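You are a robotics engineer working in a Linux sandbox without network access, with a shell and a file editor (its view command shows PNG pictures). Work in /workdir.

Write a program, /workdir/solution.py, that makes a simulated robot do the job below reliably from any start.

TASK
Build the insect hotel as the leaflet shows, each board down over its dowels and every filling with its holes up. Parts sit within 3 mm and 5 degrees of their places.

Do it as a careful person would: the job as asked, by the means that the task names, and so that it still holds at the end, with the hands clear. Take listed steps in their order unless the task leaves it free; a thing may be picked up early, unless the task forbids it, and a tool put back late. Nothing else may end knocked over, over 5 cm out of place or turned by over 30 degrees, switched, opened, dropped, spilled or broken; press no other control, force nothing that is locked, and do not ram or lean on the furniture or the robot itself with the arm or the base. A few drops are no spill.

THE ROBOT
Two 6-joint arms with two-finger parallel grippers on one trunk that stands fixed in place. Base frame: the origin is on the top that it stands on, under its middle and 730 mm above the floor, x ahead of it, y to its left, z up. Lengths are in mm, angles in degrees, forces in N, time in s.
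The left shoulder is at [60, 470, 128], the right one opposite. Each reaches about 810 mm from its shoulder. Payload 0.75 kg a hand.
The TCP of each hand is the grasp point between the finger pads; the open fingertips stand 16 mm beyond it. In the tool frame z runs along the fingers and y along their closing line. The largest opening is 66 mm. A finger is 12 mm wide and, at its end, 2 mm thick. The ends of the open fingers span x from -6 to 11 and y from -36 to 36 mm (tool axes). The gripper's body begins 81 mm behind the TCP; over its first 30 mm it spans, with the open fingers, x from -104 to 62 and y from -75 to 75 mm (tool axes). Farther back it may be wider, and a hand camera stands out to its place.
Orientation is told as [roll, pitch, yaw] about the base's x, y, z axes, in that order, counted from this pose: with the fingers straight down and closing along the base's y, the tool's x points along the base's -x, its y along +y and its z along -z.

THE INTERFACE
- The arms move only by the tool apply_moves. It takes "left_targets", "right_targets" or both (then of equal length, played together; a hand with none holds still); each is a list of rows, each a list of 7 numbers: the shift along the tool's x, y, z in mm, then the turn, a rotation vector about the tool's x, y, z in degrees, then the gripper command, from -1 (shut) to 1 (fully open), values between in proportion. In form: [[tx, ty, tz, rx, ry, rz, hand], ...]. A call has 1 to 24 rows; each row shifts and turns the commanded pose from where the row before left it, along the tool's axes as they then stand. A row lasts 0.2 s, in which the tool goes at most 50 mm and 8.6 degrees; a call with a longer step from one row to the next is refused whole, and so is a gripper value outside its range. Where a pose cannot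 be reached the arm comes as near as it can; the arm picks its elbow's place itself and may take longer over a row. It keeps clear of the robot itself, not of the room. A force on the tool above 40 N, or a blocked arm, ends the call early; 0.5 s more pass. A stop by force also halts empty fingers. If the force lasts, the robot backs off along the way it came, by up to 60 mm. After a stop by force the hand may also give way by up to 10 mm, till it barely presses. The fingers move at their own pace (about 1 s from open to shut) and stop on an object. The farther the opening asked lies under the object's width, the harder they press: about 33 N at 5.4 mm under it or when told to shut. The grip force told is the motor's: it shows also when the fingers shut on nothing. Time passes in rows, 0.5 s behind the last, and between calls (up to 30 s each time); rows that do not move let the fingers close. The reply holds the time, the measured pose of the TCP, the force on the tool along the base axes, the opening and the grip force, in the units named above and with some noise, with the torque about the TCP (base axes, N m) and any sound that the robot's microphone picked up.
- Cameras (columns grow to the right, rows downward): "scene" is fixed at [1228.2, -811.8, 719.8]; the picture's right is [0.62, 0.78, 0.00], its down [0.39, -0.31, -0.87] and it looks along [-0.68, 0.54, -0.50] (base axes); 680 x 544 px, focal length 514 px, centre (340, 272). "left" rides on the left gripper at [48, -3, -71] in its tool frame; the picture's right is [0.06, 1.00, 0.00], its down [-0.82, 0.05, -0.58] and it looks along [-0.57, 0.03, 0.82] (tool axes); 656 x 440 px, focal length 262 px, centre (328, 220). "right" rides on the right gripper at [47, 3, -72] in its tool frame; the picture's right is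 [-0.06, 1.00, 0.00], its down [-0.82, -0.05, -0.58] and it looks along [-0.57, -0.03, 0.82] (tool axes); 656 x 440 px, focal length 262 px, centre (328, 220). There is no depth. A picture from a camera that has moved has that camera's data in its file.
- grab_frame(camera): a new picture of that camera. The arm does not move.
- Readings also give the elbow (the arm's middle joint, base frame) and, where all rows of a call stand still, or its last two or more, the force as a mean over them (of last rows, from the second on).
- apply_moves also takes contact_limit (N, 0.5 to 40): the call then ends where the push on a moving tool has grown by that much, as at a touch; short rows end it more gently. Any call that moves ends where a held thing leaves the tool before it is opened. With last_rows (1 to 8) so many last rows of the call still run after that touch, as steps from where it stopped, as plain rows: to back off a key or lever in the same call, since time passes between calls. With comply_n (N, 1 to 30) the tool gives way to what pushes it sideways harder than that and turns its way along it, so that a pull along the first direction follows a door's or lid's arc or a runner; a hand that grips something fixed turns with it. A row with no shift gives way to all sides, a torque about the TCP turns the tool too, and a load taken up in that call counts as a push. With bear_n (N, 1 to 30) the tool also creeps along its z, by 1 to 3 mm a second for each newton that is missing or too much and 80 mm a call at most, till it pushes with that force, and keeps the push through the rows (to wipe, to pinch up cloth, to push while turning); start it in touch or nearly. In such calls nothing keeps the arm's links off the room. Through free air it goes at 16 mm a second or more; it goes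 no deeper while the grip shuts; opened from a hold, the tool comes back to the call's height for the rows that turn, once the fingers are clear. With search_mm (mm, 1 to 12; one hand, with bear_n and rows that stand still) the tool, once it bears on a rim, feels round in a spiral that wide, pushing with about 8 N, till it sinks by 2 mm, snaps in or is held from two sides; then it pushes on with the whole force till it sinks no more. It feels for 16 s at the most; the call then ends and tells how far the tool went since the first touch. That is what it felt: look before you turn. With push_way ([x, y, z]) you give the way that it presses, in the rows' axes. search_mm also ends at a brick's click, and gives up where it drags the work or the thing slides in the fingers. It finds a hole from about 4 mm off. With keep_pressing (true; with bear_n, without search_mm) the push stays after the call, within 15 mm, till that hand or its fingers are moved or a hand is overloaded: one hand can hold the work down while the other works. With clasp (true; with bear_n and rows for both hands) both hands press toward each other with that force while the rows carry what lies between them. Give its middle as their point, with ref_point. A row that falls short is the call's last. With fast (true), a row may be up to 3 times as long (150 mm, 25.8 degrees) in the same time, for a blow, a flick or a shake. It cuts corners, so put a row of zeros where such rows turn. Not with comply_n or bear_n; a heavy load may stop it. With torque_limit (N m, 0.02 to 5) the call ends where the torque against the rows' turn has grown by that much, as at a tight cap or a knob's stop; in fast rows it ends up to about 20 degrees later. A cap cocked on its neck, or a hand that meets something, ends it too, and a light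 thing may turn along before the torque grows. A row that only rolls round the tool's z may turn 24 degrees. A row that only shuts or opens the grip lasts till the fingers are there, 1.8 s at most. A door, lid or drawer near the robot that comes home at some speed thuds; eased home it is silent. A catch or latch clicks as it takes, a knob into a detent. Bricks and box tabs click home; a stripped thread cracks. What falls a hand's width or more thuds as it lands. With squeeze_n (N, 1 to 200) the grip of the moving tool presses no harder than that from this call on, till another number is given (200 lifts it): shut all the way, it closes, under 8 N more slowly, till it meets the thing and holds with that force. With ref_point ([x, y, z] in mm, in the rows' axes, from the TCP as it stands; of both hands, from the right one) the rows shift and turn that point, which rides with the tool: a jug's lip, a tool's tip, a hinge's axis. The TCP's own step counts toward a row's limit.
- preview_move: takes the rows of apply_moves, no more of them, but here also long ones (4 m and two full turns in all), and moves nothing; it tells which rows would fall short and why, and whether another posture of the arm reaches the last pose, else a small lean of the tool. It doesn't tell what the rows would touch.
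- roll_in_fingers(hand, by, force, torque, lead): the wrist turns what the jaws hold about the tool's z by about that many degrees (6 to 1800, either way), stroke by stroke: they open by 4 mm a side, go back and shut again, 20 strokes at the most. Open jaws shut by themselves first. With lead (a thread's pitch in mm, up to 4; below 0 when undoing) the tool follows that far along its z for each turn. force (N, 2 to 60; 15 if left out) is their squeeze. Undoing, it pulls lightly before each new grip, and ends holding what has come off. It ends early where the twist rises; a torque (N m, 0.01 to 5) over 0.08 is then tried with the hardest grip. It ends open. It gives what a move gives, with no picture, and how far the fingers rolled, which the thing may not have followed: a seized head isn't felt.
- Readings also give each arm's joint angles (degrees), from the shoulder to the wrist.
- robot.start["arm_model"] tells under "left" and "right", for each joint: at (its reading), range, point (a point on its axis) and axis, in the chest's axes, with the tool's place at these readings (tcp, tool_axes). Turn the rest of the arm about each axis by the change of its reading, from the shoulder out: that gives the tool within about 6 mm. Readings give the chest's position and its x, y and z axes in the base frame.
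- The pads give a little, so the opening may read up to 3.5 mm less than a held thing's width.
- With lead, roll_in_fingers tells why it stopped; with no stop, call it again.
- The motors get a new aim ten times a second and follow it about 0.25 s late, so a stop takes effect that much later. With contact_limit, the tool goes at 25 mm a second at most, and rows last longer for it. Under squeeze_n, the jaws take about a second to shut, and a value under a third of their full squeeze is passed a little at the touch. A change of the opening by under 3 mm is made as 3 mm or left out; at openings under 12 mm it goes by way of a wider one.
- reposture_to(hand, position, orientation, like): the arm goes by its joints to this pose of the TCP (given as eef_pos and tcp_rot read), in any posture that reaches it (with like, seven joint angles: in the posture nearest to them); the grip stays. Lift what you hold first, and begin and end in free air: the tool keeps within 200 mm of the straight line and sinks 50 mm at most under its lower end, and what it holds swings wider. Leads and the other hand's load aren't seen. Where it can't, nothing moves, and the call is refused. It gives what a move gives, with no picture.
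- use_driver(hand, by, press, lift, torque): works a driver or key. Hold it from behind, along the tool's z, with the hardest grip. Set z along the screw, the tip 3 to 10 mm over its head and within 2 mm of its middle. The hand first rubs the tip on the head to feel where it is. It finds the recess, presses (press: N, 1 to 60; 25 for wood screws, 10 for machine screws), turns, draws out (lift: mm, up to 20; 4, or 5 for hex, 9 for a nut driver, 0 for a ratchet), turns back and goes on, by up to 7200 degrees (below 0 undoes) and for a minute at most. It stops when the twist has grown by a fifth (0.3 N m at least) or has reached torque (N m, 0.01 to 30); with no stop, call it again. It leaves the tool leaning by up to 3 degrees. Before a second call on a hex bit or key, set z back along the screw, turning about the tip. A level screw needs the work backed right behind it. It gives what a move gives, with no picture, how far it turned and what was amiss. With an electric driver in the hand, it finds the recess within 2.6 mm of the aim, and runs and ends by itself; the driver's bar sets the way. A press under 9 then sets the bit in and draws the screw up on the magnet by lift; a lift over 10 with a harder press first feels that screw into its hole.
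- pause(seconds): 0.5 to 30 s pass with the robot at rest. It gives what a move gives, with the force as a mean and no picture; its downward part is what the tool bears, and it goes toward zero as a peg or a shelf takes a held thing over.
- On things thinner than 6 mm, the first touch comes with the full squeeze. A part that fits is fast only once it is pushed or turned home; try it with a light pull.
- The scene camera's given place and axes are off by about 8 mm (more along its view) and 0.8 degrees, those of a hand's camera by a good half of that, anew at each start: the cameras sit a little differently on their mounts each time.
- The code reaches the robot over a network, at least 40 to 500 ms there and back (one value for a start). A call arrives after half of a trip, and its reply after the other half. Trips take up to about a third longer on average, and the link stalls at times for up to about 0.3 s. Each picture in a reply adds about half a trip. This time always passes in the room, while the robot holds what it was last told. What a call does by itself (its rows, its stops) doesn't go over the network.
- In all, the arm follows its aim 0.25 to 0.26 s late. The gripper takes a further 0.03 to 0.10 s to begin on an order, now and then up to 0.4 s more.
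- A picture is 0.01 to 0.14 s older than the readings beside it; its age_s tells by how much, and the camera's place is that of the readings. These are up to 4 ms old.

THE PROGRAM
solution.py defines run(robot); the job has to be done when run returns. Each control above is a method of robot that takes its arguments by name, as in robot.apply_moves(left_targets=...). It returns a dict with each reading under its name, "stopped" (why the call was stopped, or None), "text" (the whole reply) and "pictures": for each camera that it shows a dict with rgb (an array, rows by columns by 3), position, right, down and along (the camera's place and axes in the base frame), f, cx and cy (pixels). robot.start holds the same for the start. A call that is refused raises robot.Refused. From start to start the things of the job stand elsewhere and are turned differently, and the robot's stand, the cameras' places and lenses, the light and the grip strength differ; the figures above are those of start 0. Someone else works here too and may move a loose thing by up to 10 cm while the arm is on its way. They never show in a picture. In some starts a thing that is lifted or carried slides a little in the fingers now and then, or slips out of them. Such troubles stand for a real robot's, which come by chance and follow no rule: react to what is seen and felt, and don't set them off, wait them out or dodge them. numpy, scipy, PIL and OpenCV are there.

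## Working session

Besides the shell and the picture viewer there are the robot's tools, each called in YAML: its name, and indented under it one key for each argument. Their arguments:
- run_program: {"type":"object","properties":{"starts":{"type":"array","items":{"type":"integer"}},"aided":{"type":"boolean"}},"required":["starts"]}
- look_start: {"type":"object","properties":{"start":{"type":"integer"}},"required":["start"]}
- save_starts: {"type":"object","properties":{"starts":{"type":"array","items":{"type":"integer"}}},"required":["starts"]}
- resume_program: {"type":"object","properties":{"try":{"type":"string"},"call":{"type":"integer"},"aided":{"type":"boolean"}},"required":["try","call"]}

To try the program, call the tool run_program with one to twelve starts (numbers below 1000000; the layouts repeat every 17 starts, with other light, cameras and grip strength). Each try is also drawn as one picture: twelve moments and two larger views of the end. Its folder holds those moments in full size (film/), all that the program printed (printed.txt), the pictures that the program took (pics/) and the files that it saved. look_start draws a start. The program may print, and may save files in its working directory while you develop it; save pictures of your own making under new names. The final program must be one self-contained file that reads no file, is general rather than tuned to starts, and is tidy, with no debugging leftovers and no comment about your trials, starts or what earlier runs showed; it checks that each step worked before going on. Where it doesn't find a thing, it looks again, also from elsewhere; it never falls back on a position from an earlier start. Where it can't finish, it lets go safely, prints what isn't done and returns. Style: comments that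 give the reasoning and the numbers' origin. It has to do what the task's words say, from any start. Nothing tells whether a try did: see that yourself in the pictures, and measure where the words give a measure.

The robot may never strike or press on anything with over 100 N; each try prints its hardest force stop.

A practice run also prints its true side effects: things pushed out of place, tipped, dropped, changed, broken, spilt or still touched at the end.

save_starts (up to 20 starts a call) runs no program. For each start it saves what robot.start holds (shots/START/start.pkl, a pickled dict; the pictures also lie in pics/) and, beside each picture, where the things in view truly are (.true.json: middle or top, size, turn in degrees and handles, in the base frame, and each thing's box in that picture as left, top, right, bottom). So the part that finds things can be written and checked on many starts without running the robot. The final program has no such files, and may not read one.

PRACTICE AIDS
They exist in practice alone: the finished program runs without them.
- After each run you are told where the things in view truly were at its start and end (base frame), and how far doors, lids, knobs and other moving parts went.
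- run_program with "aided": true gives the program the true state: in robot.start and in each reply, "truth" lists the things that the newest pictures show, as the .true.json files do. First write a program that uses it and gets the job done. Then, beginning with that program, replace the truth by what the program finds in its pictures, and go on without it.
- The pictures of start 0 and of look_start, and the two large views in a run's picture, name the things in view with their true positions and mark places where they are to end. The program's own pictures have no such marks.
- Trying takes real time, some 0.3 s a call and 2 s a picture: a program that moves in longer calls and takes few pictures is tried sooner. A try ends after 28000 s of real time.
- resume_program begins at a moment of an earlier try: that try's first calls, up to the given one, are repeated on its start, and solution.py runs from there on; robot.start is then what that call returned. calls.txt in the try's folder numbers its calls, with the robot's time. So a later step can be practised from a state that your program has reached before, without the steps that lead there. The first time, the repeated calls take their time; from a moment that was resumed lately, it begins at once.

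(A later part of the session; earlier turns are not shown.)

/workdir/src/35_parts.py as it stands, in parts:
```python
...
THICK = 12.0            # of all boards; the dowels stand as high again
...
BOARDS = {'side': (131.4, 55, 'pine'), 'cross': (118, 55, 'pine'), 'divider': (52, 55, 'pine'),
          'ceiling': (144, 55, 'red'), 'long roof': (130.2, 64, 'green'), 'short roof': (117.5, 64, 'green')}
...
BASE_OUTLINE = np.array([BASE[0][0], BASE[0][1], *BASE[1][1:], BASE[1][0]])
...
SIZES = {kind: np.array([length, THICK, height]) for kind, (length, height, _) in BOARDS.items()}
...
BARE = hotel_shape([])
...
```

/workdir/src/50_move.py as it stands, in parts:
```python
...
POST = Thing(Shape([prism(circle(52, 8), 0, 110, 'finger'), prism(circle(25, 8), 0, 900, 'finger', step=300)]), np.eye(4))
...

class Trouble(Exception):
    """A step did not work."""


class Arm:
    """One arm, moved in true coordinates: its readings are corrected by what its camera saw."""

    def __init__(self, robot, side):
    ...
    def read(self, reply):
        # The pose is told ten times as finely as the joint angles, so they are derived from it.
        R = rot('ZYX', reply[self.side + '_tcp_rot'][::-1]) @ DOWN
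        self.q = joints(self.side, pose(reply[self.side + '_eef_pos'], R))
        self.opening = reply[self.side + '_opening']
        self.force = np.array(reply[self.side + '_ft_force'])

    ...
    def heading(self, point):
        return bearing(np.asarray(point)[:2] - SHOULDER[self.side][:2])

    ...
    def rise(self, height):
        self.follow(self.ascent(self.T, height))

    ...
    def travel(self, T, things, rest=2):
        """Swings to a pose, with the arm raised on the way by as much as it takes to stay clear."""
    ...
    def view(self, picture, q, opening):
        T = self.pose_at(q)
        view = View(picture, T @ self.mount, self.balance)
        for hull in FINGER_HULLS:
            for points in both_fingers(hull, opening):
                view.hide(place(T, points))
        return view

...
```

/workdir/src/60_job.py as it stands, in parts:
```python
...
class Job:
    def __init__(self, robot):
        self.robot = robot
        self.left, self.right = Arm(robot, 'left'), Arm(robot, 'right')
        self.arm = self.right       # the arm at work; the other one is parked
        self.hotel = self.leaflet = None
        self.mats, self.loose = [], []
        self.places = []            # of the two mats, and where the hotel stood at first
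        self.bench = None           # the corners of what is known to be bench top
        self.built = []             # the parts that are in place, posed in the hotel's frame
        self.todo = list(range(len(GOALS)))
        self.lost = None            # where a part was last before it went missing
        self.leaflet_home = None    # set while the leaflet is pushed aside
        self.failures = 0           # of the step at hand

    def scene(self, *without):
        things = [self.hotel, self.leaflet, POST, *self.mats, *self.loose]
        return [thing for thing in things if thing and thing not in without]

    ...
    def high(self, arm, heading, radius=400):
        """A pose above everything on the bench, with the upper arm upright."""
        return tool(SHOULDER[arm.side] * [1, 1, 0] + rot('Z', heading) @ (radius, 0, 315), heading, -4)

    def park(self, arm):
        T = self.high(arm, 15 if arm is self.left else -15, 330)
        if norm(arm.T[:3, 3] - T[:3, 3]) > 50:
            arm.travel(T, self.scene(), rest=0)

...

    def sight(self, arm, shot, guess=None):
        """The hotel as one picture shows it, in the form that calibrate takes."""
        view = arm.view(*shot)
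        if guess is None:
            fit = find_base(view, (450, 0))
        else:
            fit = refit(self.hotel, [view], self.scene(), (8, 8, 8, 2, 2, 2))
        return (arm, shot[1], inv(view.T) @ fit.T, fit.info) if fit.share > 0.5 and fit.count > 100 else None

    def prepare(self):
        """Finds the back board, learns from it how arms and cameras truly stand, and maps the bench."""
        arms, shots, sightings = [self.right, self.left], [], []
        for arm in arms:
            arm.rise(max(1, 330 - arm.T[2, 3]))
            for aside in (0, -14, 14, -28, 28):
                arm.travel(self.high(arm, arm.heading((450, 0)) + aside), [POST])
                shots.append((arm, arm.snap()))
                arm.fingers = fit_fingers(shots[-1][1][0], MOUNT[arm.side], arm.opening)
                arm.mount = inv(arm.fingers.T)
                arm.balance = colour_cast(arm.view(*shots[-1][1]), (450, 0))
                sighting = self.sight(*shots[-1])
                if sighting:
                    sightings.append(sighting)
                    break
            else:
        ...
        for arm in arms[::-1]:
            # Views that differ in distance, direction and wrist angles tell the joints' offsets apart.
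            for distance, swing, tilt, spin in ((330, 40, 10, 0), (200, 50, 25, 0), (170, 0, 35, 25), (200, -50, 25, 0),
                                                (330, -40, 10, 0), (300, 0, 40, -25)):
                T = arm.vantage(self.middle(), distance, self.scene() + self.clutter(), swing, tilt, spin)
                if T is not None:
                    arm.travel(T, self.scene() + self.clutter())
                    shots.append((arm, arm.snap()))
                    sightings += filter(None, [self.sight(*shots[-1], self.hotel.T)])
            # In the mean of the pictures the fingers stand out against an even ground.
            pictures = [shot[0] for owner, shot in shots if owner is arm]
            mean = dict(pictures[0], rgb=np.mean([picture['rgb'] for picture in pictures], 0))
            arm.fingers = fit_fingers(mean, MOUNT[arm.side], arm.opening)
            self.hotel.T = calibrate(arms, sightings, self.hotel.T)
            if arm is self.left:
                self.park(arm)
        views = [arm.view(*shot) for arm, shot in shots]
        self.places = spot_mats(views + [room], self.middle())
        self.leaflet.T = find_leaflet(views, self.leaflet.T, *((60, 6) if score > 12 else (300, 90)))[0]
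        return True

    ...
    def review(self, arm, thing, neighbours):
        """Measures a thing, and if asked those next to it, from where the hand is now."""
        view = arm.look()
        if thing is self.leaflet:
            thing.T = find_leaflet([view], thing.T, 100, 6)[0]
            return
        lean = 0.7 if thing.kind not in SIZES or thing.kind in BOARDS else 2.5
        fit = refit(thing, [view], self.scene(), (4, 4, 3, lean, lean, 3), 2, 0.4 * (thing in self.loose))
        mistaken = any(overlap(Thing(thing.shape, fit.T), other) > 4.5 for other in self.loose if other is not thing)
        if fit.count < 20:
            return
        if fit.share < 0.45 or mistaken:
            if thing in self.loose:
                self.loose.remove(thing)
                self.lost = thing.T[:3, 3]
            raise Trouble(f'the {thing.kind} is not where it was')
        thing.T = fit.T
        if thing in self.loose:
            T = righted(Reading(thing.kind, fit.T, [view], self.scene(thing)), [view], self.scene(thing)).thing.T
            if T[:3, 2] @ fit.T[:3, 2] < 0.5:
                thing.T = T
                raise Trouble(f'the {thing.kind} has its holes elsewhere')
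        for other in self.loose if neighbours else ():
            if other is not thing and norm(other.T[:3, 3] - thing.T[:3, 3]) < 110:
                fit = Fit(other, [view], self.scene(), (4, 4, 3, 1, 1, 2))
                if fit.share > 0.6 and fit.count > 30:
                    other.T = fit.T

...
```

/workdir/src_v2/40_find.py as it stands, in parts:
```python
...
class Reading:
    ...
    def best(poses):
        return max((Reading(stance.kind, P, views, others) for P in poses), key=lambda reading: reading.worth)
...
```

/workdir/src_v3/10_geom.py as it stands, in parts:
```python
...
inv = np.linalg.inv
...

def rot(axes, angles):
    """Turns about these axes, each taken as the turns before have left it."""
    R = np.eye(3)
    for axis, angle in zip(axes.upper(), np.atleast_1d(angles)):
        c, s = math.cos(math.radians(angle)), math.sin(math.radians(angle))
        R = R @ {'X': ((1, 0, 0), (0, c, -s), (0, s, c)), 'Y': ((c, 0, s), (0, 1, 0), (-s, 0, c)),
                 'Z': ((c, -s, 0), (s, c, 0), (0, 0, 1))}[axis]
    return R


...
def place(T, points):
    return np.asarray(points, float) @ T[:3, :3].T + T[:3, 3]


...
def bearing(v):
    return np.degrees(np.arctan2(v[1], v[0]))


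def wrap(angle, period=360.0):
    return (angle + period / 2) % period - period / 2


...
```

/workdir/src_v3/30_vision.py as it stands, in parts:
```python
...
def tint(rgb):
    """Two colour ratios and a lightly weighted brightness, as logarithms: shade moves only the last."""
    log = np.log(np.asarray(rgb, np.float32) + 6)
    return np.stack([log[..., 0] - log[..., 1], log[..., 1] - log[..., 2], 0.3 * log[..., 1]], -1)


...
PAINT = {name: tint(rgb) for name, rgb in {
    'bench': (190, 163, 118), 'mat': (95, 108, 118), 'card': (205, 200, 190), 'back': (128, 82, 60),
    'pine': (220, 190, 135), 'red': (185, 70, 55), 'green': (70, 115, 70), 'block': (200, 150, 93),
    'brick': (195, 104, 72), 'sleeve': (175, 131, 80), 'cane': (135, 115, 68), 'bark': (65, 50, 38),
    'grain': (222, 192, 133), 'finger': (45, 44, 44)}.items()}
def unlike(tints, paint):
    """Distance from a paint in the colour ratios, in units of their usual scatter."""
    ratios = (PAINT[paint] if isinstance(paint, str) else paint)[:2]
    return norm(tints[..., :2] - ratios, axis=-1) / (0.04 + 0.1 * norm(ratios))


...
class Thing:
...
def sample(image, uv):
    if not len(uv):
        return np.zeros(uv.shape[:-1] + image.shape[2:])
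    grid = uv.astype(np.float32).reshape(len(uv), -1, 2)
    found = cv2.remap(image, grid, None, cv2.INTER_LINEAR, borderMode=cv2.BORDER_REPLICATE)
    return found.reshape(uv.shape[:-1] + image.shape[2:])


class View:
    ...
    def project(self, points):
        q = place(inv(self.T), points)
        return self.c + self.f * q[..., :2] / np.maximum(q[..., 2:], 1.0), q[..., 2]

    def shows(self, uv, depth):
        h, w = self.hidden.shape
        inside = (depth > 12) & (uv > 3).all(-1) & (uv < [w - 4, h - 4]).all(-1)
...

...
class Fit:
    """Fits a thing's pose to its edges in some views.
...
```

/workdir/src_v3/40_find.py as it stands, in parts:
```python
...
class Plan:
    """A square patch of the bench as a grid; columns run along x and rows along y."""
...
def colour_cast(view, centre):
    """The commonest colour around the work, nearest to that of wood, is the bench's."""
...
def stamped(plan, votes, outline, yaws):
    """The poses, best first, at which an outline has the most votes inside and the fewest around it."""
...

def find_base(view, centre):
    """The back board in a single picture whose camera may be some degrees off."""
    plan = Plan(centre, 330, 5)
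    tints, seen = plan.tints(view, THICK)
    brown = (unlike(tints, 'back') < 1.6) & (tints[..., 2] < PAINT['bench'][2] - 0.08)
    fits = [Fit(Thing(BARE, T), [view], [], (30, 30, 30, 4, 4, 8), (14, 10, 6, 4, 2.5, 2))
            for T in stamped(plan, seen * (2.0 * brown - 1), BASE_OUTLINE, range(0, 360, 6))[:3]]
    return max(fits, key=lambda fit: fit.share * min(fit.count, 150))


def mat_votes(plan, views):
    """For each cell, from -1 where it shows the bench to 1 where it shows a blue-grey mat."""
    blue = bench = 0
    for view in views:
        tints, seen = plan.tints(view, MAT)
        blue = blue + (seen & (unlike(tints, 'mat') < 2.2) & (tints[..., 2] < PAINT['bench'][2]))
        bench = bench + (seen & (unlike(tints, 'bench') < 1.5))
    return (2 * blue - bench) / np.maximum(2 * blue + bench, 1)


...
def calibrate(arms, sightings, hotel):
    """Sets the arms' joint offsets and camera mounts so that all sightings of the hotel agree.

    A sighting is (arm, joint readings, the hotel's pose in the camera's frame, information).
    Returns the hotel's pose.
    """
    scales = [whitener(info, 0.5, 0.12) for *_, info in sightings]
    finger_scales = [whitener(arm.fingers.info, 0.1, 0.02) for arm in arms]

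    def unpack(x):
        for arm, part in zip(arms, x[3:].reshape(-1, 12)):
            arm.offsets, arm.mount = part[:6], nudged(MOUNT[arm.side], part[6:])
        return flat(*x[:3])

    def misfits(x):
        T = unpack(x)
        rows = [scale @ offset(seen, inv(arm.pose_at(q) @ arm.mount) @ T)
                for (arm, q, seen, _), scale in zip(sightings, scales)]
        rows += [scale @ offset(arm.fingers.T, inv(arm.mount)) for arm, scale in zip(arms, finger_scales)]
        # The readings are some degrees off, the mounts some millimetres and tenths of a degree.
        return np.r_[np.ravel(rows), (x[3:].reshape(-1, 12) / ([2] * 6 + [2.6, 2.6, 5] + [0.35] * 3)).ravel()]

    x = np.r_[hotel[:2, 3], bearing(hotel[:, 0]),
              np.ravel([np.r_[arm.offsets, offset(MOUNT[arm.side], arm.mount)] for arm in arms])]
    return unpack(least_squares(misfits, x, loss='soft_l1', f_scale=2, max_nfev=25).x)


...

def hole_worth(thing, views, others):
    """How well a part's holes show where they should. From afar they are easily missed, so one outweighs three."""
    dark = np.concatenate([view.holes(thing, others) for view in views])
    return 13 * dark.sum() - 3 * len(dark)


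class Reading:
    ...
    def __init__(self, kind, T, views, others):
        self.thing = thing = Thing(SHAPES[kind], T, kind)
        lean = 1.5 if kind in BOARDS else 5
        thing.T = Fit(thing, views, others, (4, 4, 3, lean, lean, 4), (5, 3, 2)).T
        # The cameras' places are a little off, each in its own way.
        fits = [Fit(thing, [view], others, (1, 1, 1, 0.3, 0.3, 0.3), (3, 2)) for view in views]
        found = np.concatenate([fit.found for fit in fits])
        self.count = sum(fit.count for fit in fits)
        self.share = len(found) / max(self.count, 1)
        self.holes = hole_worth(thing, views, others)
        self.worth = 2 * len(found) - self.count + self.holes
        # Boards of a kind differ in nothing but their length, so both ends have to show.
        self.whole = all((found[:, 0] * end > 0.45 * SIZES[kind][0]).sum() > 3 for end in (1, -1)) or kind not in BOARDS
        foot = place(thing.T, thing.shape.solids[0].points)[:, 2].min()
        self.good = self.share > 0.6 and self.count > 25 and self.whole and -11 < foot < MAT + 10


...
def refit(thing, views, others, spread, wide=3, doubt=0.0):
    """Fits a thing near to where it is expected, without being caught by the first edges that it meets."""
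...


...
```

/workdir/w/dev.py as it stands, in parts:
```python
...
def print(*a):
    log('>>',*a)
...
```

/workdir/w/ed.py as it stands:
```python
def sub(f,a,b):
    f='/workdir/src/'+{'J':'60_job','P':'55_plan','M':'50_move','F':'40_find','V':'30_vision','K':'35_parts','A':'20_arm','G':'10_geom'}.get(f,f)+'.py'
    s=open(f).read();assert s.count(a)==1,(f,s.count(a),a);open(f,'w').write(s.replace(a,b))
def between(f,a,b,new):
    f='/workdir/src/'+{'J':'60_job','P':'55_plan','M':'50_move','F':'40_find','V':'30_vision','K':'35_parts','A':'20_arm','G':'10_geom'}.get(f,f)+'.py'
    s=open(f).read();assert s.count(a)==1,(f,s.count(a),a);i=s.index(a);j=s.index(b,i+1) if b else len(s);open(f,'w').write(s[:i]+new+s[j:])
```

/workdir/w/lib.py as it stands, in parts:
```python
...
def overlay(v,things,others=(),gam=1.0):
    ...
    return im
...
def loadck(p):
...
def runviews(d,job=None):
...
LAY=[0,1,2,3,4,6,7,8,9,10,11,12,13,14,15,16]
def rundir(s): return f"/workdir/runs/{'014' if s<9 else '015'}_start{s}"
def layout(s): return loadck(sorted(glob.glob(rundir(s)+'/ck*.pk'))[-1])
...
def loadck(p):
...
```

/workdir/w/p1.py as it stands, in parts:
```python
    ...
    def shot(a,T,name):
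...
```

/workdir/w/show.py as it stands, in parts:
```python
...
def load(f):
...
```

```bash
cd /workdir; sed -n 1,38p runs/029_start3/log.txt | cut -c1-170; ls runs/029_start3/pics | head -30 | tr '\n' ' '; cat > w/u1.py <<'E'
exec(open('/workdir/w/lib.py').read())
V=runviews('runs/029_start3');out=[]
job=loadck('runs/029_start3/ck0044.pk');print(job.left.offsets,job.hotel.T)
for n in list(V)[:9]:
    v=V[n];cv2.imwrite(f'w/o{n}.png',np.clip(v.rgb,0,255).astype('u1')[...,::-1]);out.append(f'w/o{n}.png')
os.system('python3 w/show.py 3 0.7 '+' '.join(out))
E
python3 w/u1.py; grep -h "left the tool" runs/*/log.txt | grep TROUBLE | cut -c1-100
```

```text
[0 0s] STEP prepare 0
[1 2s] r rise 4 [ 314. -164.  327.] err [ 0.1  0.7 -2.6 -0.4  0.4  0.1] dq [ 3 36  2  5 18 -5] F [-5.6 -7.  -6.3] op 66.1 
[2 4s] r travel 8 [ 319. -158.  330.] err [ 0.3  0.2 -1.1  0.1  0.2  0.2] dq [-10  -8  37  21 -29 -18] F [-6.  -6.8 -7.1] op 66.1 
[4 8s] r travel 12 [ 384. -559.  331.] err [ 0.6 -2.3 -0.   1.4 -0.3  0.1] dq [-113   34  -40  143   18  -73] F [ 7.4 -2.   4.4] op 66.1 
[5 11s] l rise 8 [332.  73. 329.] err [-1.1  0.3 -0.3  0.3  0.1 -0.1] dq [-11   8 -12   7  36  -1] F [ 1.2  0.5 -5.3] op 66.1 
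[6 14s] l travel 9 [319. 161. 330.] err [ 0.6  2.1 -1.1 -0.1  0.2  0.1] dq [ 35 -56 111 -21 -55  12] F [ 6.4 -7.5  5.2] op 66.1 
[8 16s] l travel 3 [238. 105. 332.] err [ 2.6 -0.5  0.2  0.7 -0.5 -0.2] dq [  -6   93 -148   84   94   57] F [-2.8  6.6 -6.6] op 66.1 
[10 18s] l travel 6 [387. 230. 331.] err [ 0.6 -0.4 -0.6 -1.5  0.3  0.4] dq [  68  -59  104 -159 -115  -43] F [ 5.3 -4.6  5.1] op 66.1 
[12 22s] l travel 9 [138.  71. 326.] err [-4.4 -3.2 -5.1  1.1 -0.9 -0.5] dq [-121   83  -16  121   23  -19] F [-0.1  1.  -0.9] op 66.1 
[14 26s] l travel 11 [430. 327. 332.] err [-4.2 10.3  0.7 -1.6  0.6  0. ] dq [ 193 -222  330 -180 -114  111] F [-3.9  1.6 -5.6] op 66.1 
[16 28s] l travel 7 [386. 556. 327.] err [ 2.8 -0.6 -4.3  0.1  0.4  0.5] dq [-30  50  28  15 -38 -74] F [8.6 1.9 6.6] op 66.1 
[18 40s] l travel 16 [359.   4. 182.] err [-0.8 -2.7 -6.   1.3 -0.5 -0.2] dq [-58 115 -72 110  62 -26] F [-1.2  2.5  0.1] op 66.1 
[19 40s] fit 0019_1 hotel [ -0.6   6.  -10.2   0.8  -0.   -2.6] 587 0.15
[20 43s] l travel 4 [429.   7. 130.] err [ 1.3  2.2 -5.1  0.1  0.6  0.1] dq [ 41  20  49 -60 -32  36] F [-6.3  8.7 -1.5] op 66.1 
[21 43s] fit 0021_2 hotel [ 1.   7.1 -8.8  1.   0.9 -2. ] 587 0.15
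[22 45s] l travel 6 [429.  61. 130.] err [-2.5  0.5  1.8 -0.3 -0.1  0. ] dq [-16 -58  64  -2 -34 -21] F [ 5.5 -7.4 -0.1] op 66.1 
[23 45s] fit 0023_3 hotel [-3.3  1.8 -3.4 -0.4 -1.1 -2.5] 539 0.18
[24 48s] l travel 8 [530.  61. 116.] err [-0.3 -2.3 -2.7  0.1  0.7 -0.4] dq [ -10  188 -310  -20  181  -71] F [-7.8  4.1 -0.6] op 66.1 
[25 48s] fit 0025_4 hotel [  2.8  13.8 -11.8  -9.4   2.2  -4.8] 359 0.15
[26 50s] l travel 3 [508. 107. 189.] err [ 1.  -0.4  0.7  0.1 -0.4  0.2] dq [-10   3 -22  37 -18 -19] F [12.7 -8.4  4.3] op 66.1 
[27 50s] fit 0027_5 hotel [-0.6 15.4  5.5  1.6  1.1 -2.4] 666 0.22
[28 54s] l travel 12 [374.  56. 133.] err [-2.5  0.7  1.7 -0.1 -0.8  0.2] dq [ -52  -62   82  230  -65 -234] F [ 4.7 -6.7 -0.1] op 66.1 
[29 54s] fit 0029_6 hotel [ -1.5   5.7 -14.2  -0.2   1.3  -0.6] 172 0.18
[31 61s] l travel 14 [386. 564. 333.] err [ 3.1  7.   2.1 -1.4 -0.4 -0.5] dq [ 181  118 -189 -149   71  175] F [ 0.4  0.9 -4. ] op 66.1 
[33 68s] r travel 23 [ 471. -185.  222.] err [ 2.   1.3 -6.8 -0.2  0.1 -0.1] dq [  6  46  56 -14 -90   2] F [-7.5 -2.7 -4.4] op 66.1 
[34 68s] fit 0034_7 hotel [ 0.1  1.6  0.3 -0.8 -2.9 -1.1] 689 0.03
[35 70s] r travel 4 [ 491. -191.  131.] err [ 0.2 -5.9 -4.2 -0.3  0.5 -0.4] dq [-60  -5  82  -2 -12 -31] F [1.7 1.  3.3] op 66.1 
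[36 70s] fit 0036_8 hotel [-2.6 -4.2  6.1 -1.   0.2 -1. ] 632 0.05
[37 74s] r travel 14 [ 361. -150.  137.] err [-1.6  1.4  6.7 -0.2 -0.9  0.3] dq [  68  -74  -31 -172   64  131] F [5.7 3.4 0. ] op 66.1 
[38 74s] fit 0038_9 hotel [-7.2  4.7  2.9 -3.6 -2.3  0.3] 594 0.03
[39 77s] r travel 6 [376. -52. 128.] err [-2.   0.4 -7.2 -0.7  0.4 -0.3] dq [23 78  0 -1 28 42] F [-4.8 -6.  -2.3] op 66.1 
[40 77s] fit 0040_0 hotel [ 1.4 -2.6 -7.7 -0.8 -1.1 -1.5] 540 0.04
[41 79s] r travel 3 [374. -70. 238.] err [ 0.3  0.   9.8  0.8 -0.2  0.3] dq [ -16  -18 -158   33   88  -54] F [-2.5 -1.5 -4.1] op 66.1 
[42 79s] fit 0042_1 hotel [-2.4  9.6 -1.6 -3.3 -1.6  4.8] 617 0.04
[43 83s] r travel 12 [ 368. -217.  126.] err [-0.5 -3.  -1.4  0.1 -0.1 -0.4] dq [-31 -31  72  31 -56 -25] F [ 5.3  3.4 -0.5] op 66.1 
[44 83s] fit 0044_2 hotel [-5.3  6.4 -3.3  2.   0.2 -0.9] 551 0.01
[44 83s] CHECKPOINT 44
[44 83s] STEP explore 0
000_left.json 000_left.png 000_right.json 000_right.png 000_scene.json 000_scene.png 003_right.json 003_right.png 009_left.json 009_left.png 011_left.json 011_left.png 013_left.json 013_left.png 016_left.json 016_left.png 018_left.json 018_left.png 021_scene.json 021_scene.png 024_left.json 024_left.png 026_left.json 026_left.png 028_left.json 028_left.png 031_left.json 031_left.png 033_left.json 033_left.png [ 23.19   0.32  30.54 -35.9    4.69 -25.46] [[   0.83   -0.56    0.    513.8 ]
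 [   0.56    0.83    0.   -115.45]
 [   0.      0.      1.      0.  ]
 [   0.      0.      0.      1.  ]]
[69 175s] >> TROUBLE 0 the right arm stopped: stopped in row 4 (right hand): the held thing left the
[86 214s] >> TROUBLE 0 the left arm stopped: stopped in row 4 (left hand): the held thing left the t
[102 252s] >> TROUBLE 0 the right arm stopped: stopped in row 7 (right hand): the held thing left th
[117 288s] >> TROUBLE 0 the left arm stopped: stopped in row 6 (left hand): the held thing left the 
[132 326s] >> TROUBLE 0 the right arm stopped: stopped in row 5 (right hand): the held thing left th
[147 358s] >> TROUBLE 0 the right arm stopped: stopped in row 5 (right hand): the held thing left th
[161 394s] >> TROUBLE 0 the left arm stopped: stopped in row 7 (left hand): the held thing left the 
[177 431s] >> TROUBLE 0 the right arm stopped: stopped in row 5 (right hand): the held thing left th
[191 463s] >> TROUBLE 0 the right arm stopped: stopped in row 3 (right hand): the held thing left th
[205 491s] >> TROUBLE 0 the right arm stopped: stopped in row 5 (right hand): the held thing left th
[219 519s] >> TROUBLE 0 the right arm stopped: stopped in row 4 (right hand): the held thing left th
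[235 553s] >> TROUBLE 0 the right arm stopped: stopped in row 3 (right hand): the held thing left th
[249 582s] >> TROUBLE 0 the right arm stopped: stopped in row 9 (right hand): the held thing left th
[135 287s] >> TROUBLE 2 the right arm stopped: stopped in row 7 (right hand): the held thing left th
[85 251s] >> TROUBLE 0 the left arm stopped: stopped in row 3 (left hand): the held thing left the t
[105 290s] >> TROUBLE 0 the left arm stopped: stopped in row 3 (left hand): the held thing left the 
[78 165s] >> TROUBLE 0 the right arm stopped: stopped in row 6 (right hand): the held thing left the
[69 160s] >> TROUBLE 0 the right arm stopped: stopped in row 5 (right hand): the held thing left the
```

View /workdir/w/v.png

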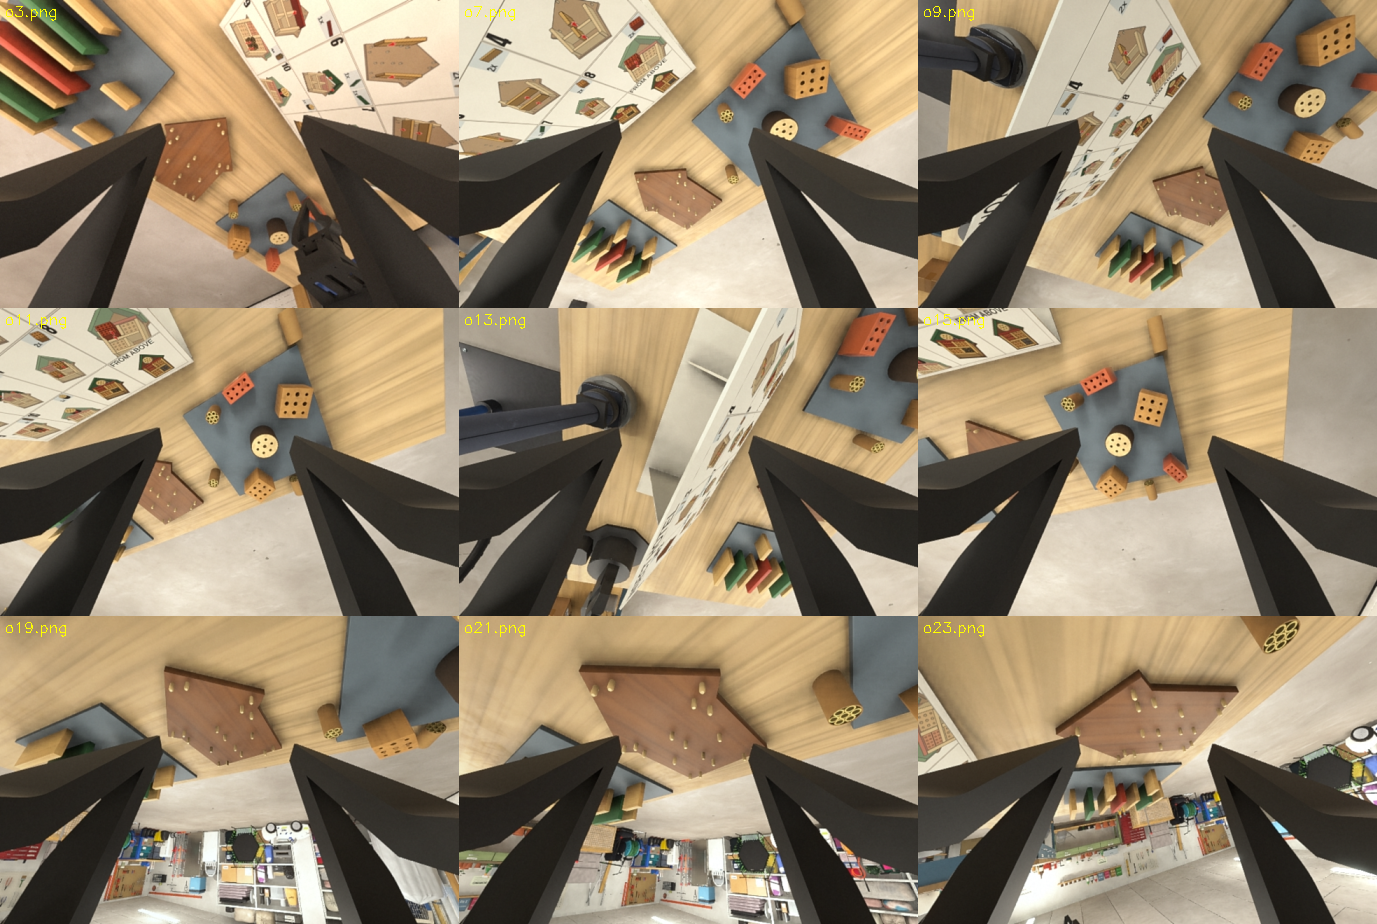

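```bash
cd /workdir; export OMP_NUM_THREADS=1 OPENBLAS_NUM_THREADS=1; cat > w/u1.py <<'E'
exec(open('/workdir/w/lib.py').read())
V=runviews('runs/029_start3');out=[]
for n in (3,7,9,11,15):
    v=V[n];print(n,v.balance)
    plan = Plan((450,0), 330, 5)
    tints, seen = plan.tints(v, THICK)
    brown = (unlike(tints, 'back') < 1.6) & (tints[..., 2] < PAINT['bench'][2] - 0.08)
    for T in stamped(plan, seen * (2.0 * brown - 1), BASE_OUTLINE, range(0, 360, 6))[:3]:
        f=Fit(Thing(BARE, T), [v], [], (30, 30, 30, 4, 4, 8), (14, 10, 6, 4, 2.5, 2));print('  ',T[:2,3],round(bearing(T[:,0])),f.T[:3,3],f.count,round(f.share,2))
    f=find_base(v,(450,0))
    cv2.imwrite(f'w/o{n}.png',overlay(v,[Thing(BARE,f.T)])[...,::-1]);out.append(f'w/o{n}.png')
    if n==7: cv2.imwrite('w/ob.png',cv2.resize((brown*127+seen*100).astype('u1'),(440,440)));out.append('w/ob.png')
os.system('python3 w/show.py 3 0.8 '+' '.join(out))
E
python3 w/u1.py; grep -c . runs/014_start3/log.txt; head -12 runs/014_start3/log.txt | cut -c1-150
```

```text
3 [0. 0. 0.]
   [ 695.19 -193.25] -24 [ 695.19 -193.25    0.  ] 0 0.0
   [ 708.25 -194.81] 66 [ 719.73 -190.46    8.94] 10 0.2
   [ 708.25 -150.19] 114 [ 708.25 -150.19    0.  ] 0 0.0
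7 [0. 0. 0.]
   [708.25 199.81] 114 [708.25 199.81   0.  ] 42 0.0
   [699.62 153.75] 72 [694.66 161.46  -6.1 ] 108 0.12
   [ 276.25 -209.62] 18 [ 258.19 -205.21    7.72] 123 0.08
9 [0.01 0.   0.04]
   [549.62 -83.75] 108 [ 554.64 -109.93    9.19] 566 0.78
   [ 502.95 -119.36] -48 [ 503.28 -122.56   -3.91] 526 0.21
   [490.38 -88.75] -108 [497.37 -95.91  -0.57] 476 0.15
11 [ 0.    0.   -0.05]
   [ 395.38 -168.75] -108 [ 395.38 -168.75    0.  ] 0 0.0
   [ 422.57 -120.6 ] 12 [ 422.57 -120.6     0.  ] 0 0.0
   [ 436.52 -166.8 ] 120 [ 436.52 -166.8     0.  ] 0 0.0
15 [ 0.01  0.01 -0.06]
   [530.  -51.4] 0 [512.12 -58.99  18.41] 134 0.13
   [572.05 -45.64] 132 [549.91 -51.51   5.08] 136 0.12
   [574.36 -52.05] 42 [574.36 -52.05   0.  ] 0 0.0
44
[1 2s] r rise 3 [ 315. -163.  327.] err [ 0.6  1.  -3.2 -0.4  0.4  0.1] dq [ 0 43  4  5  9 -8] F [-5.9 -6.8 -6.3] op 66.1 
[2 4s] r travel 8 [ 319. -159.  331.] err [ 0.4 -0.6  0.1 -0.2  0.1 -0. ] dq [ -9  14 -22  -1  29  -8] F [-5.8 -7.2 -7.2] op 66.1 
[4 8s] r travel 12 [ 385. -558.  328.] err [ 1.3 -1.4 -3.8  1.8 -0.3  0.6] dq [-116   22   53  182  -51 -112] F [ 7.4 -2.   4.2] op 66.1 
[5 10s] l rise 6 [331.  76. 328.] err [-1.4  0.7 -0.3  0.2  0.1 -0. ] dq [-12 -25  44   7   3  -6] F [ 5.7 -5.8  2. ] op 66.1 
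[6 13s] l travel 9 [319. 160. 332.] err [ 0.7  1.5  0.1 -0.1  0.2  0.1] dq [ 30 -22  32 -22 -11   8] F [ 6.  -8.3  5.7] op 66.1 
[8 17s] l travel 12 [386. 560. 326.] err [ 2.4  3.5 -4.9 -1.4 -0.4 -0.4] dq [ 122   33   60 -139  -90  117] F [7.4 1.7 5.7] op 66.1 
[11 26s] l travel 17 [373. -34. 176.] err [  5.   -7.3 -11.7   1.1  -0.3   0.2] dq [ -17  310 -316   84   97   -1] F [ 0.7 -0.5  1.2] op 66.1 
[12 26s] fit 0012_1 hotel [ 0.9 -1.5 -0.2  0.1 -0.3  0.1] 643 0.81
[13 28s] l travel 4 [420. -15. 118.] err [-2.7  3.8 -0.8  0.3  0.7  0.3] dq [  4 -58  90 -32  34 -13] F [ 5.  -9.7  0.1] op 66.1 
[14 28s] fit 0014_2 hotel [ 1.2 -1.8 -0.2 -0.2 -0.3  0.3] 588 0.7
[15 31s] l travel 7 [441.  27. 128.] err [-0.2  1.2  0.1 -0.3  0.3  0.1] dq [ 21 -24  42 -69 -26  41] F [ 4.7 -7.4  0.4] op 66.1 
[16 31s] fit 0016_3 hotel [ 1.9 -1.9 -0.4 -0.3 -0.2  0.2] 591 0.68
```

View /workdir/w/v.png

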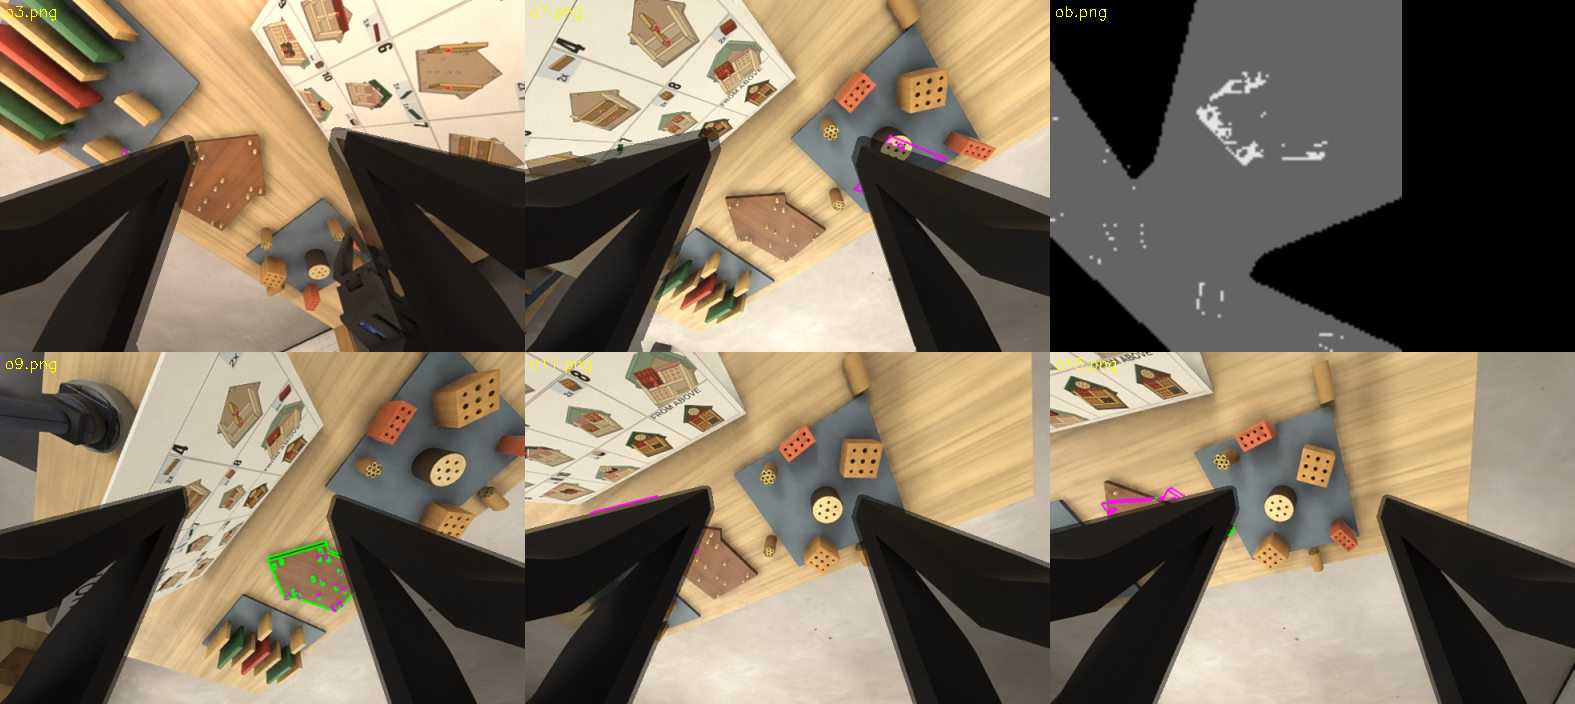

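```bash
cd /workdir; export OMP_NUM_THREADS=1 OPENBLAS_NUM_THREADS=1; cat > w/u1.py <<'E'
exec(open('/workdir/w/lib.py').read())
print(PAINT['back']-PAINT['bench'],PAINT['brick']-PAINT['bench'],PAINT['block']-PAINT['bench'],PAINT['sleeve']-PAINT['bench'])
for s in LAY:
    job=layout(s);V=runviews(rundir(s),job);ns=list(V)
    H=loadck(sorted(glob.glob(rundir(s)+'/ck*.pk'))[0]).hotel.T
    done=set()
    for n in ns[:3]:
        v=V[n]
        if v.side in done: continue
        done.add(v.side)
        P=place(H,[(x,y,12) for x in range(-60,61,10) for y in range(-60,100,10)]);uv,d=v.project(P);ok=v.shows(uv,d)
        t=tint(sample(v.rgb,uv[ok]))-v.balance-PAINT['bench']
        print(s,n,v.side,round(ok.mean(),1),np.percentile(t,15,0),np.percentile(t,85,0),v.balance) if ok.any() else 0
V=runviews('runs/029_start3');v=V[7];v.balance=colour_cast(v,(450,0));t=tint(v.rgb[255:300,275:350]).reshape(-1,3)-v.balance-PAINT['bench'];print(np.percentile(t,15,0),np.percentile(t,85,0),v.balance)
E
python3 w/u1.py
```

```text
[ 0.27 -0.02 -0.2 ] [ 0.45  0.03 -0.13] [ 0.13  0.15 -0.02] [ 0.13  0.16 -0.06]
0 3 right 1.0 [ 0.18  0.04 -0.17] [ 0.22  0.1  -0.13] [ 0.01 -0.06 -0.06]
0 7 left 0.9 [ 0.13 -0.03 -0.14] [ 0.18  0.04 -0.1 ] [ 0.   -0.03 -0.08]
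1 3 right 1.0 [ 0.19  0.04 -0.17] [ 0.22  0.1  -0.13] [ 0.02  0.02 -0.02]
1 7 left 1.0 [ 0.12 -0.05 -0.11] [ 0.15  0.01 -0.08] [ 0.07  0.01 -0.01]
2 3 right 0.9 [ 0.17 -0.   -0.18] [ 0.21  0.08 -0.13] [ 0.05  0.07 -0.08]
2 7 left 1.0 [ 0.16 -0.01 -0.18] [ 0.2   0.07 -0.13] [ 0.01  0.04 -0.08]
3 3 right 1.0 [ 0.19  0.05 -0.17] [ 0.23  0.11 -0.13] [0.08 0.05 0.  ]
3 7 left 1.0 [ 0.11 -0.05 -0.11] [ 0.14 -0.   -0.08] [0.01 0.   0.04]
4 3 right 1.0 [ 0.19  0.04 -0.18] [ 0.23  0.1  -0.14] [-0.   -0.   -0.07]
4 7 left 0.9 [ 0.16 -0.01 -0.16] [ 0.21  0.07 -0.13] [ 0.01  0.02 -0.07]
6 3 right 0.9 [ 0.17  0.03 -0.16] [ 0.22  0.1  -0.13] [ 0.01 -0.02 -0.05]
6 7 left 1.0 [ 0.11 -0.05 -0.11] [ 0.15 -0.   -0.09] [-0.04 -0.06 -0.01]
7 3 right 0.9 [ 0.18  0.04 -0.18] [ 0.24  0.12 -0.13] [ 0.01 -0.06 -0.05]
7 7 left 1.0 [ 0.16  0.01 -0.16] [ 0.2   0.07 -0.13] [-0.01 -0.07  0.01]
8 3 right 1.0 [ 0.17  0.02 -0.15] [ 0.21  0.08 -0.13] [ 0.03 -0.01 -0.04]
8 7 left 1.0 [ 0.14 -0.04 -0.14] [ 0.19  0.05 -0.11] [ 0.09  0.02 -0.09]
9 3 right 1.0 [ 0.19  0.04 -0.17] [ 0.24  0.12 -0.14] [ 0.07  0.02 -0.07]
9 7 left 1.0 [ 0.13 -0.05 -0.12] [ 0.18  0.02 -0.09] [ 0.08  0.02 -0.03]
10 3 right 0.7 [ 0.18  0.03 -0.18] [ 0.22  0.1  -0.15] [ 0.04  0.   -0.1 ]
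10 7 left 1.0 [ 0.11 -0.07 -0.13] [ 0.16 -0.01 -0.1 ] [ 0.03 -0.02 -0.04]
11 3 right 1.0 [ 0.18  0.04 -0.15] [ 0.23  0.11 -0.12] [ 0.04  0.02 -0.01]
11 7 left 1.0 [ 0.18  0.01 -0.16] [ 0.21  0.08 -0.11] [0.02 0.02 0.01]
12 3 right 1.0 [ 0.19  0.05 -0.16] [ 0.22  0.1  -0.14] [0.03 0.   0.  ]
12 7 left 1.0 [ 0.1  -0.03 -0.11] [ 0.14  0.01 -0.08] [ 0.03 -0.01 -0.02]
13 3 right 0.9 [ 0.17  0.02 -0.19] [ 0.22  0.1  -0.13] [ 0.09  0.05 -0.05]
13 7 left 1.0 [ 0.16 -0.   -0.16] [ 0.21  0.06 -0.12] [-0.02 -0.02 -0.04]
14 3 right 1.0 [ 0.18  0.03 -0.16] [ 0.22  0.09 -0.13] [ 0.   -0.   -0.02]
14 7 left 1.0 [ 0.11 -0.05 -0.1 ] [ 0.17  0.02 -0.07] [-0.12 -0.12 -0.03]
15 3 right 1.0 [ 0.18  0.04 -0.17] [ 0.23  0.11 -0.14] [ 0.06  0.02 -0.01]
15 7 left 1.0 [ 0.14 -0.02 -0.14] [ 0.19  0.04 -0.11] [ 0.04  0.02 -0.03]
16 3 right 1.0 [ 0.19  0.05 -0.17] [ 0.22  0.11 -0.14] [-0.01  0.01  0.02]
16 7 left 1.0 [ 0.14 -0.01 -0.13] [ 0.17  0.04 -0.1 ] [0.02 0.01 0.02]
[ 0.11 -0.04 -0.11] [ 0.15  0.01 -0.08] [0.01 0.   0.04]
```

```bash
cd /workdir; cp -r src src_v4; export OMP_NUM_THREADS=1 OPENBLAS_NUM_THREADS=1; cat > w/p.py <<'E'
exec(open('/workdir/w/ed.py').read())
between('F','def find_base(','def mat_votes','''def find_base(view, centre):
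    """The back board in a single picture whose camera may be some degrees off."""
    plan = Plan(centre, 330, 5)
    tints, seen = plan.tints(view, THICK)
    # Seen at a slant its gloss makes it paler, but it stays redder and darker than the bench.
    brown = (unlike(tints, PAINT['bench'] + [0.17, 0.03, 0]) < 1.5) & (tints[..., 2] < PAINT['bench'][2] - 0.04)
    fits = [Fit(Thing(BARE, T), [view], [], (30, 30, 30, 4, 4, 8), (14, 10, 6, 4, 2.5, 2))
            for T in stamped(plan, np.where(seen, 2.0 * brown - 1, -0.2), BASE_OUTLINE, range(0, 360, 6))[:5]]
    return max(fits, key=lambda fit: fit.share * min(fit.count, 300))


''')
sub('J','''        if guess is None:
            fit = find_base(view, (450, 0))
        else:
            fit = refit(self.hotel, [view], self.scene(), (8, 8, 8, 2, 2, 2))
        return (arm, shot[1], inv(view.T) @ fit.T, fit.info) if fit.share > 0.5 and fit.count > 100 else None
''','''        fit = refit(self.hotel, [view], self.scene(), (8, 8, 8, 2, 2, 2)) if self.hotel else find_base(view, (450, 0))
        if fit.share > 0.5 and fit.count > (100 if self.hotel else 300):
            return arm, shot[1], inv(view.T) @ fit.T, fit.info
        return None
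''')
sub('J','def sight(self, arm, shot, guess=None):','def sight(self, arm, shot):')
sub('J','''        for arm in arms:
            arm.rise(max(1, 330 - arm.T[2, 3]))
            for aside in (0, -14, 14, -28, 28):
                arm.travel(self.high(arm, arm.heading((450, 0)) + aside), [POST])
''','''        self.hotel = self.leaflet = None
        for arm in arms:
            arm.offsets = np.zeros(6)
            arm.rise(max(1, 330 - arm.T[2, 3]))
            for aside in np.array((0, -14, 14, -28, 28)) + wrap(5 * self.failures, 14):
                arm.travel(self.high(arm, arm.heading((450, 0)) + aside, 400 + wrap(37 * self.failures, 100)), [POST])
''')
sub('J','''self.hotel.T)])
            # In the mean''','''self.hotel.T)])
            # In the mean''') if 0 else None
sub('J','''                    sightings += filter(None, [self.sight(*shots[-1], self.hotel.T)])
''','''                    sightings += filter(None, [self.sight(*shots[-1])])
''')
sub('J','''            if arm is self.left:
                self.park(arm)
        views''','''            if sum(owner is arm for owner, *_ in sightings) < 4:
                raise Trouble(f'the {arm.side} camera sees the back board too seldom')
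            if arm is self.left:
                self.park(arm)
        views''')
sub('F','''    return unpack(least_squares(misfits, x, loss='soft_l1', f_scale=2, max_nfev=25).x)
''','''    best = least_squares(misfits, x, loss='soft_l1', f_scale=2, max_nfev=25).x
    if abs(best[3:].reshape(-1, 12)[:, :6]).max() > 12:
        unpack(x)
        raise Trouble('the views of the back board do not agree')
    return unpack(best)
''')
sub('M','''class Trouble(Exception):
    """A step did not work."""


''','')
sub('G','''

def rot(axes, angles):''','''

class Trouble(Exception):
    """A step did not work."""


def rot(axes, angles):''')
# spreads in base axes
sub('F','''def hole_worth(''','''def leeway(T, shift, lean, yaw):
    """How far a thing at rest may be off, told in its own axes, whichever way up it is."""
    return np.r_[abs(T[:3, :3].T)**2 @ (shift, shift, 0.75 * shift), abs(T[:3, :3].T)**2 @ (lean, lean, yaw)]


def hole_worth(''')
sub('F','(4, 4, 3, lean, lean, 4), (5, 3, 2)).T','leeway(T, 4, lean, 4), (5, 3, 2)).T')
sub('J','''        lean = 0.7 if thing.kind not in SIZES or thing.kind in BOARDS else 2.5
        fit = refit(thing, [view], self.scene(), (4, 4, 3, lean, lean, 3), 2, 0.4 * (thing in self.loose))
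''','''        lean = 0.7 if thing.kind not in SIZES or thing.kind in BOARDS and thing.T[2, 2] > 0.995 else 2.5
        fit = refit(thing, [view], self.scene(), leeway(thing.T, 4, lean, 3), 2, 0.4 * (thing in self.loose))
''')
sub('J','fit = Fit(other, [view], self.scene(), (4, 4, 3, 1, 1, 2))','fit = Fit(other, [view], self.scene(), leeway(other.T, 4, 1, 2))')
E
python3 w/p.py; cat > w/u1.py <<'E'
exec(open('/workdir/w/lib.py').read())
def t(d):
    V=runviews(d);out=[];done=set()
    for n in list(V)[:3]:
        v=V[n]
        if v.side in done: continue
        done.add(v.side);v.balance=colour_cast(v,(450,0));f=find_base(v,(450,0));out.append((v.side[0],f.count,round(f.share,2)))
    print(d[-12:],out)
for d in [rundir(s) for s in LAY]+glob.glob('runs/029*'): t(d)
E
python3 w/u1.py; python3 - <<'E'
import json
L=json.load(open('/workdir/shots/9/pics/000_scene.true.json'));L=L if isinstance(L,list) else L['things']
for l in L[:4]: print(l)
E
```

```text
s/014_start0 [('r', 598, 0.81), ('l', 611, 0.81)]
s/014_start1 [('r', 610, 0.86), ('l', 698, 0.88)]
s/014_start2 [('r', 384, 0.73), ('l', 661, 0.83)]
s/014_start3 [('r', 581, 0.82), ('l', 694, 0.77)]
s/014_start4 [('r', 712, 0.82), ('l', 616, 0.83)]
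s/014_start6 [('r', 456, 0.9), ('l', 695, 0.75)]
s/014_start7 [('r', 513, 0.87), ('l', 612, 0.87)]
s/014_start8 [('r', 680, 0.81), ('l', 592, 0.84)]
s/015_start9 [('r', 733, 0.82), ('l', 685, 0.81)]
/015_start10 [('r', 509, 0.87), ('l', 562, 0.65)]
/015_start11 [('r', 735, 0.92), ('l', 505, 0.84)]
/015_start12 [('r', 634, 0.86), ('l', 708, 0.79)]
/015_start13 [('r', 561, 0.83), ('l', 668, 0.83)]
/015_start14 [('r', 717, 0.87), ('l', 90, 0.69)]
/015_start15 [('r', 722, 0.84), ('l', 574, 0.81)]
/015_start16 [('r', 745, 0.89), ('l', 724, 0.89)]
s/029_start4 [('r', 711, 0.84), ('l', 618, 0.81)]
s/029_start3 [('r', 555, 0.86), ('l', 695, 0.78)]
/029_start11 [('r', 727, 0.91), ('l', 528, 0.8)]
s/029_start9 [('r', 734, 0.82), ('l', 685, 0.79)]
{'name': 'hotel back board', 'centre': [510.0, -11.0, 12.0], 'size': [196.0, 246.0, 24.0], 'yaw': 90.0, 'tilt': 0, 'foot_top_z': [0.0, 24.0], 'box': [246, 267, 349, 330]}
{'name': 'hotel side board', 'centre': [621.0, -346.0, 37.0], 'size': [131.0, 12.0, 55.0], 'yaw': 94.0, 'tilt': 0, 'foot_top_z': [9.0, 64.0], 'box': [212, 207, 233, 243]}
{'name': 'hotel side board', 'centre': [453.0, -357.0, 37.0], 'size': [131.0, 12.0, 55.0], 'yaw': 94.0, 'tilt': 0, 'foot_top_z': [9.0, 64.0], 'box': [267, 193, 290, 231]}
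{'name': 'hotel cross board', 'centre': [537.0, -351.0, 37.0], 'size': [118.0, 12.0, 55.0], 'yaw': 94.0, 'tilt': 0, 'foot_top_z': [9.0, 64.0], 'box': [241, 201, 261, 237]}
```

```bash
cd /workdir; export OMP_NUM_THREADS=1 OPENBLAS_NUM_THREADS=1; cat > w/u1.py <<'E'
exec(open('/workdir/w/lib.py').read())
V=runviews(rundir(14));out=[]
for n in (7,):
    v=V[n];v.balance=colour_cast(v,(450,0));print(n,v.balance)
    plan = Plan((450,0), 330, 5)
    tints, seen = plan.tints(v, THICK)
    brown = (unlike(tints, PAINT['bench'] + [0.17, 0.03, 0]) < 1.5) & (tints[..., 2] < PAINT['bench'][2] - 0.04)
    for T in stamped(plan, np.where(seen, 2.0 * brown - 1, -0.2), BASE_OUTLINE, range(0, 360, 6))[:5]:
        f=Fit(Thing(BARE, T), [v], [], (30, 30, 30, 4, 4, 8), (14, 10, 6, 4, 2.5, 2));print('  ',T[:2,3],round(bearing(T[:,0])),f.T[:3,3],f.count,round(f.share,2))
    f=find_base(v,(450,0))
    cv2.imwrite(f'w/o{n}.png',overlay(v,[Thing(BARE,f.T)])[...,::-1]);out.append(f'w/o{n}.png')
    cv2.imwrite('w/ob.png',cv2.resize((brown*127+seen*100).astype('u1'),(440,440)));out.append('w/ob.png')
os.system('python3 w/show.py 2 0.8 '+' '.join(out))
E
python3 w/u1.py; grep -o '"hotel back board", "centre": [^]]*]' shots/14/pics/000_scene.true.json; python3 -c "
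import json
for s in range(17):
  if s!=5:
    L=json.load(open(f'/workdir/shots/{s}/pics/000_scene.true.json'));L=L if isinstance(L,list) else L['things'];print(s,L[0]['centre'],end='; ')"
```

```text
7 [-0.12 -0.12 -0.01]
   [572.57  19.4 ] 12 [588.81  -0.82 -21.98] 90 0.69
   [562.43  55.6 ] -168 [572.37  50.2  -17.13] 352 0.12
   [568.8  56.2] 174 [554.97  59.76  18.49] 624 0.1
   [538.6   10.55] -36 [555.68   6.2  -16.2 ] 324 0.19
   [532.95  15.64] -48 [533.66  17.26  14.57] 607 0.16
"hotel back board", "centre": [604.0, 32.0, 12.0]
0 [498.0, 23.0, 12.0]; 1 [515.0, -78.0, 12.0]; 2 [369.0, 51.0, 12.0]; 3 [509.0, -101.0, 12.0]; 4 [403.0, -2.0, 12.0]; 6 [537.0, -46.0, 12.0]; 7 [333.0, 17.0, 12.0]; 8 [377.0, -12.0, 12.0]; 9 [510.0, -11.0, 12.0]; 10 [581.0, -27.0, 12.0]; 11 [401.0, -26.0, 12.0]; 12 [523.0, -50.0, 12.0]; 13 [355.0, 24.0, 12.0]; 14 [604.0, 32.0, 12.0]; 15 [542.0, 34.0, 12.0]; 16 [461.0, -55.0, 12.0]; 
```

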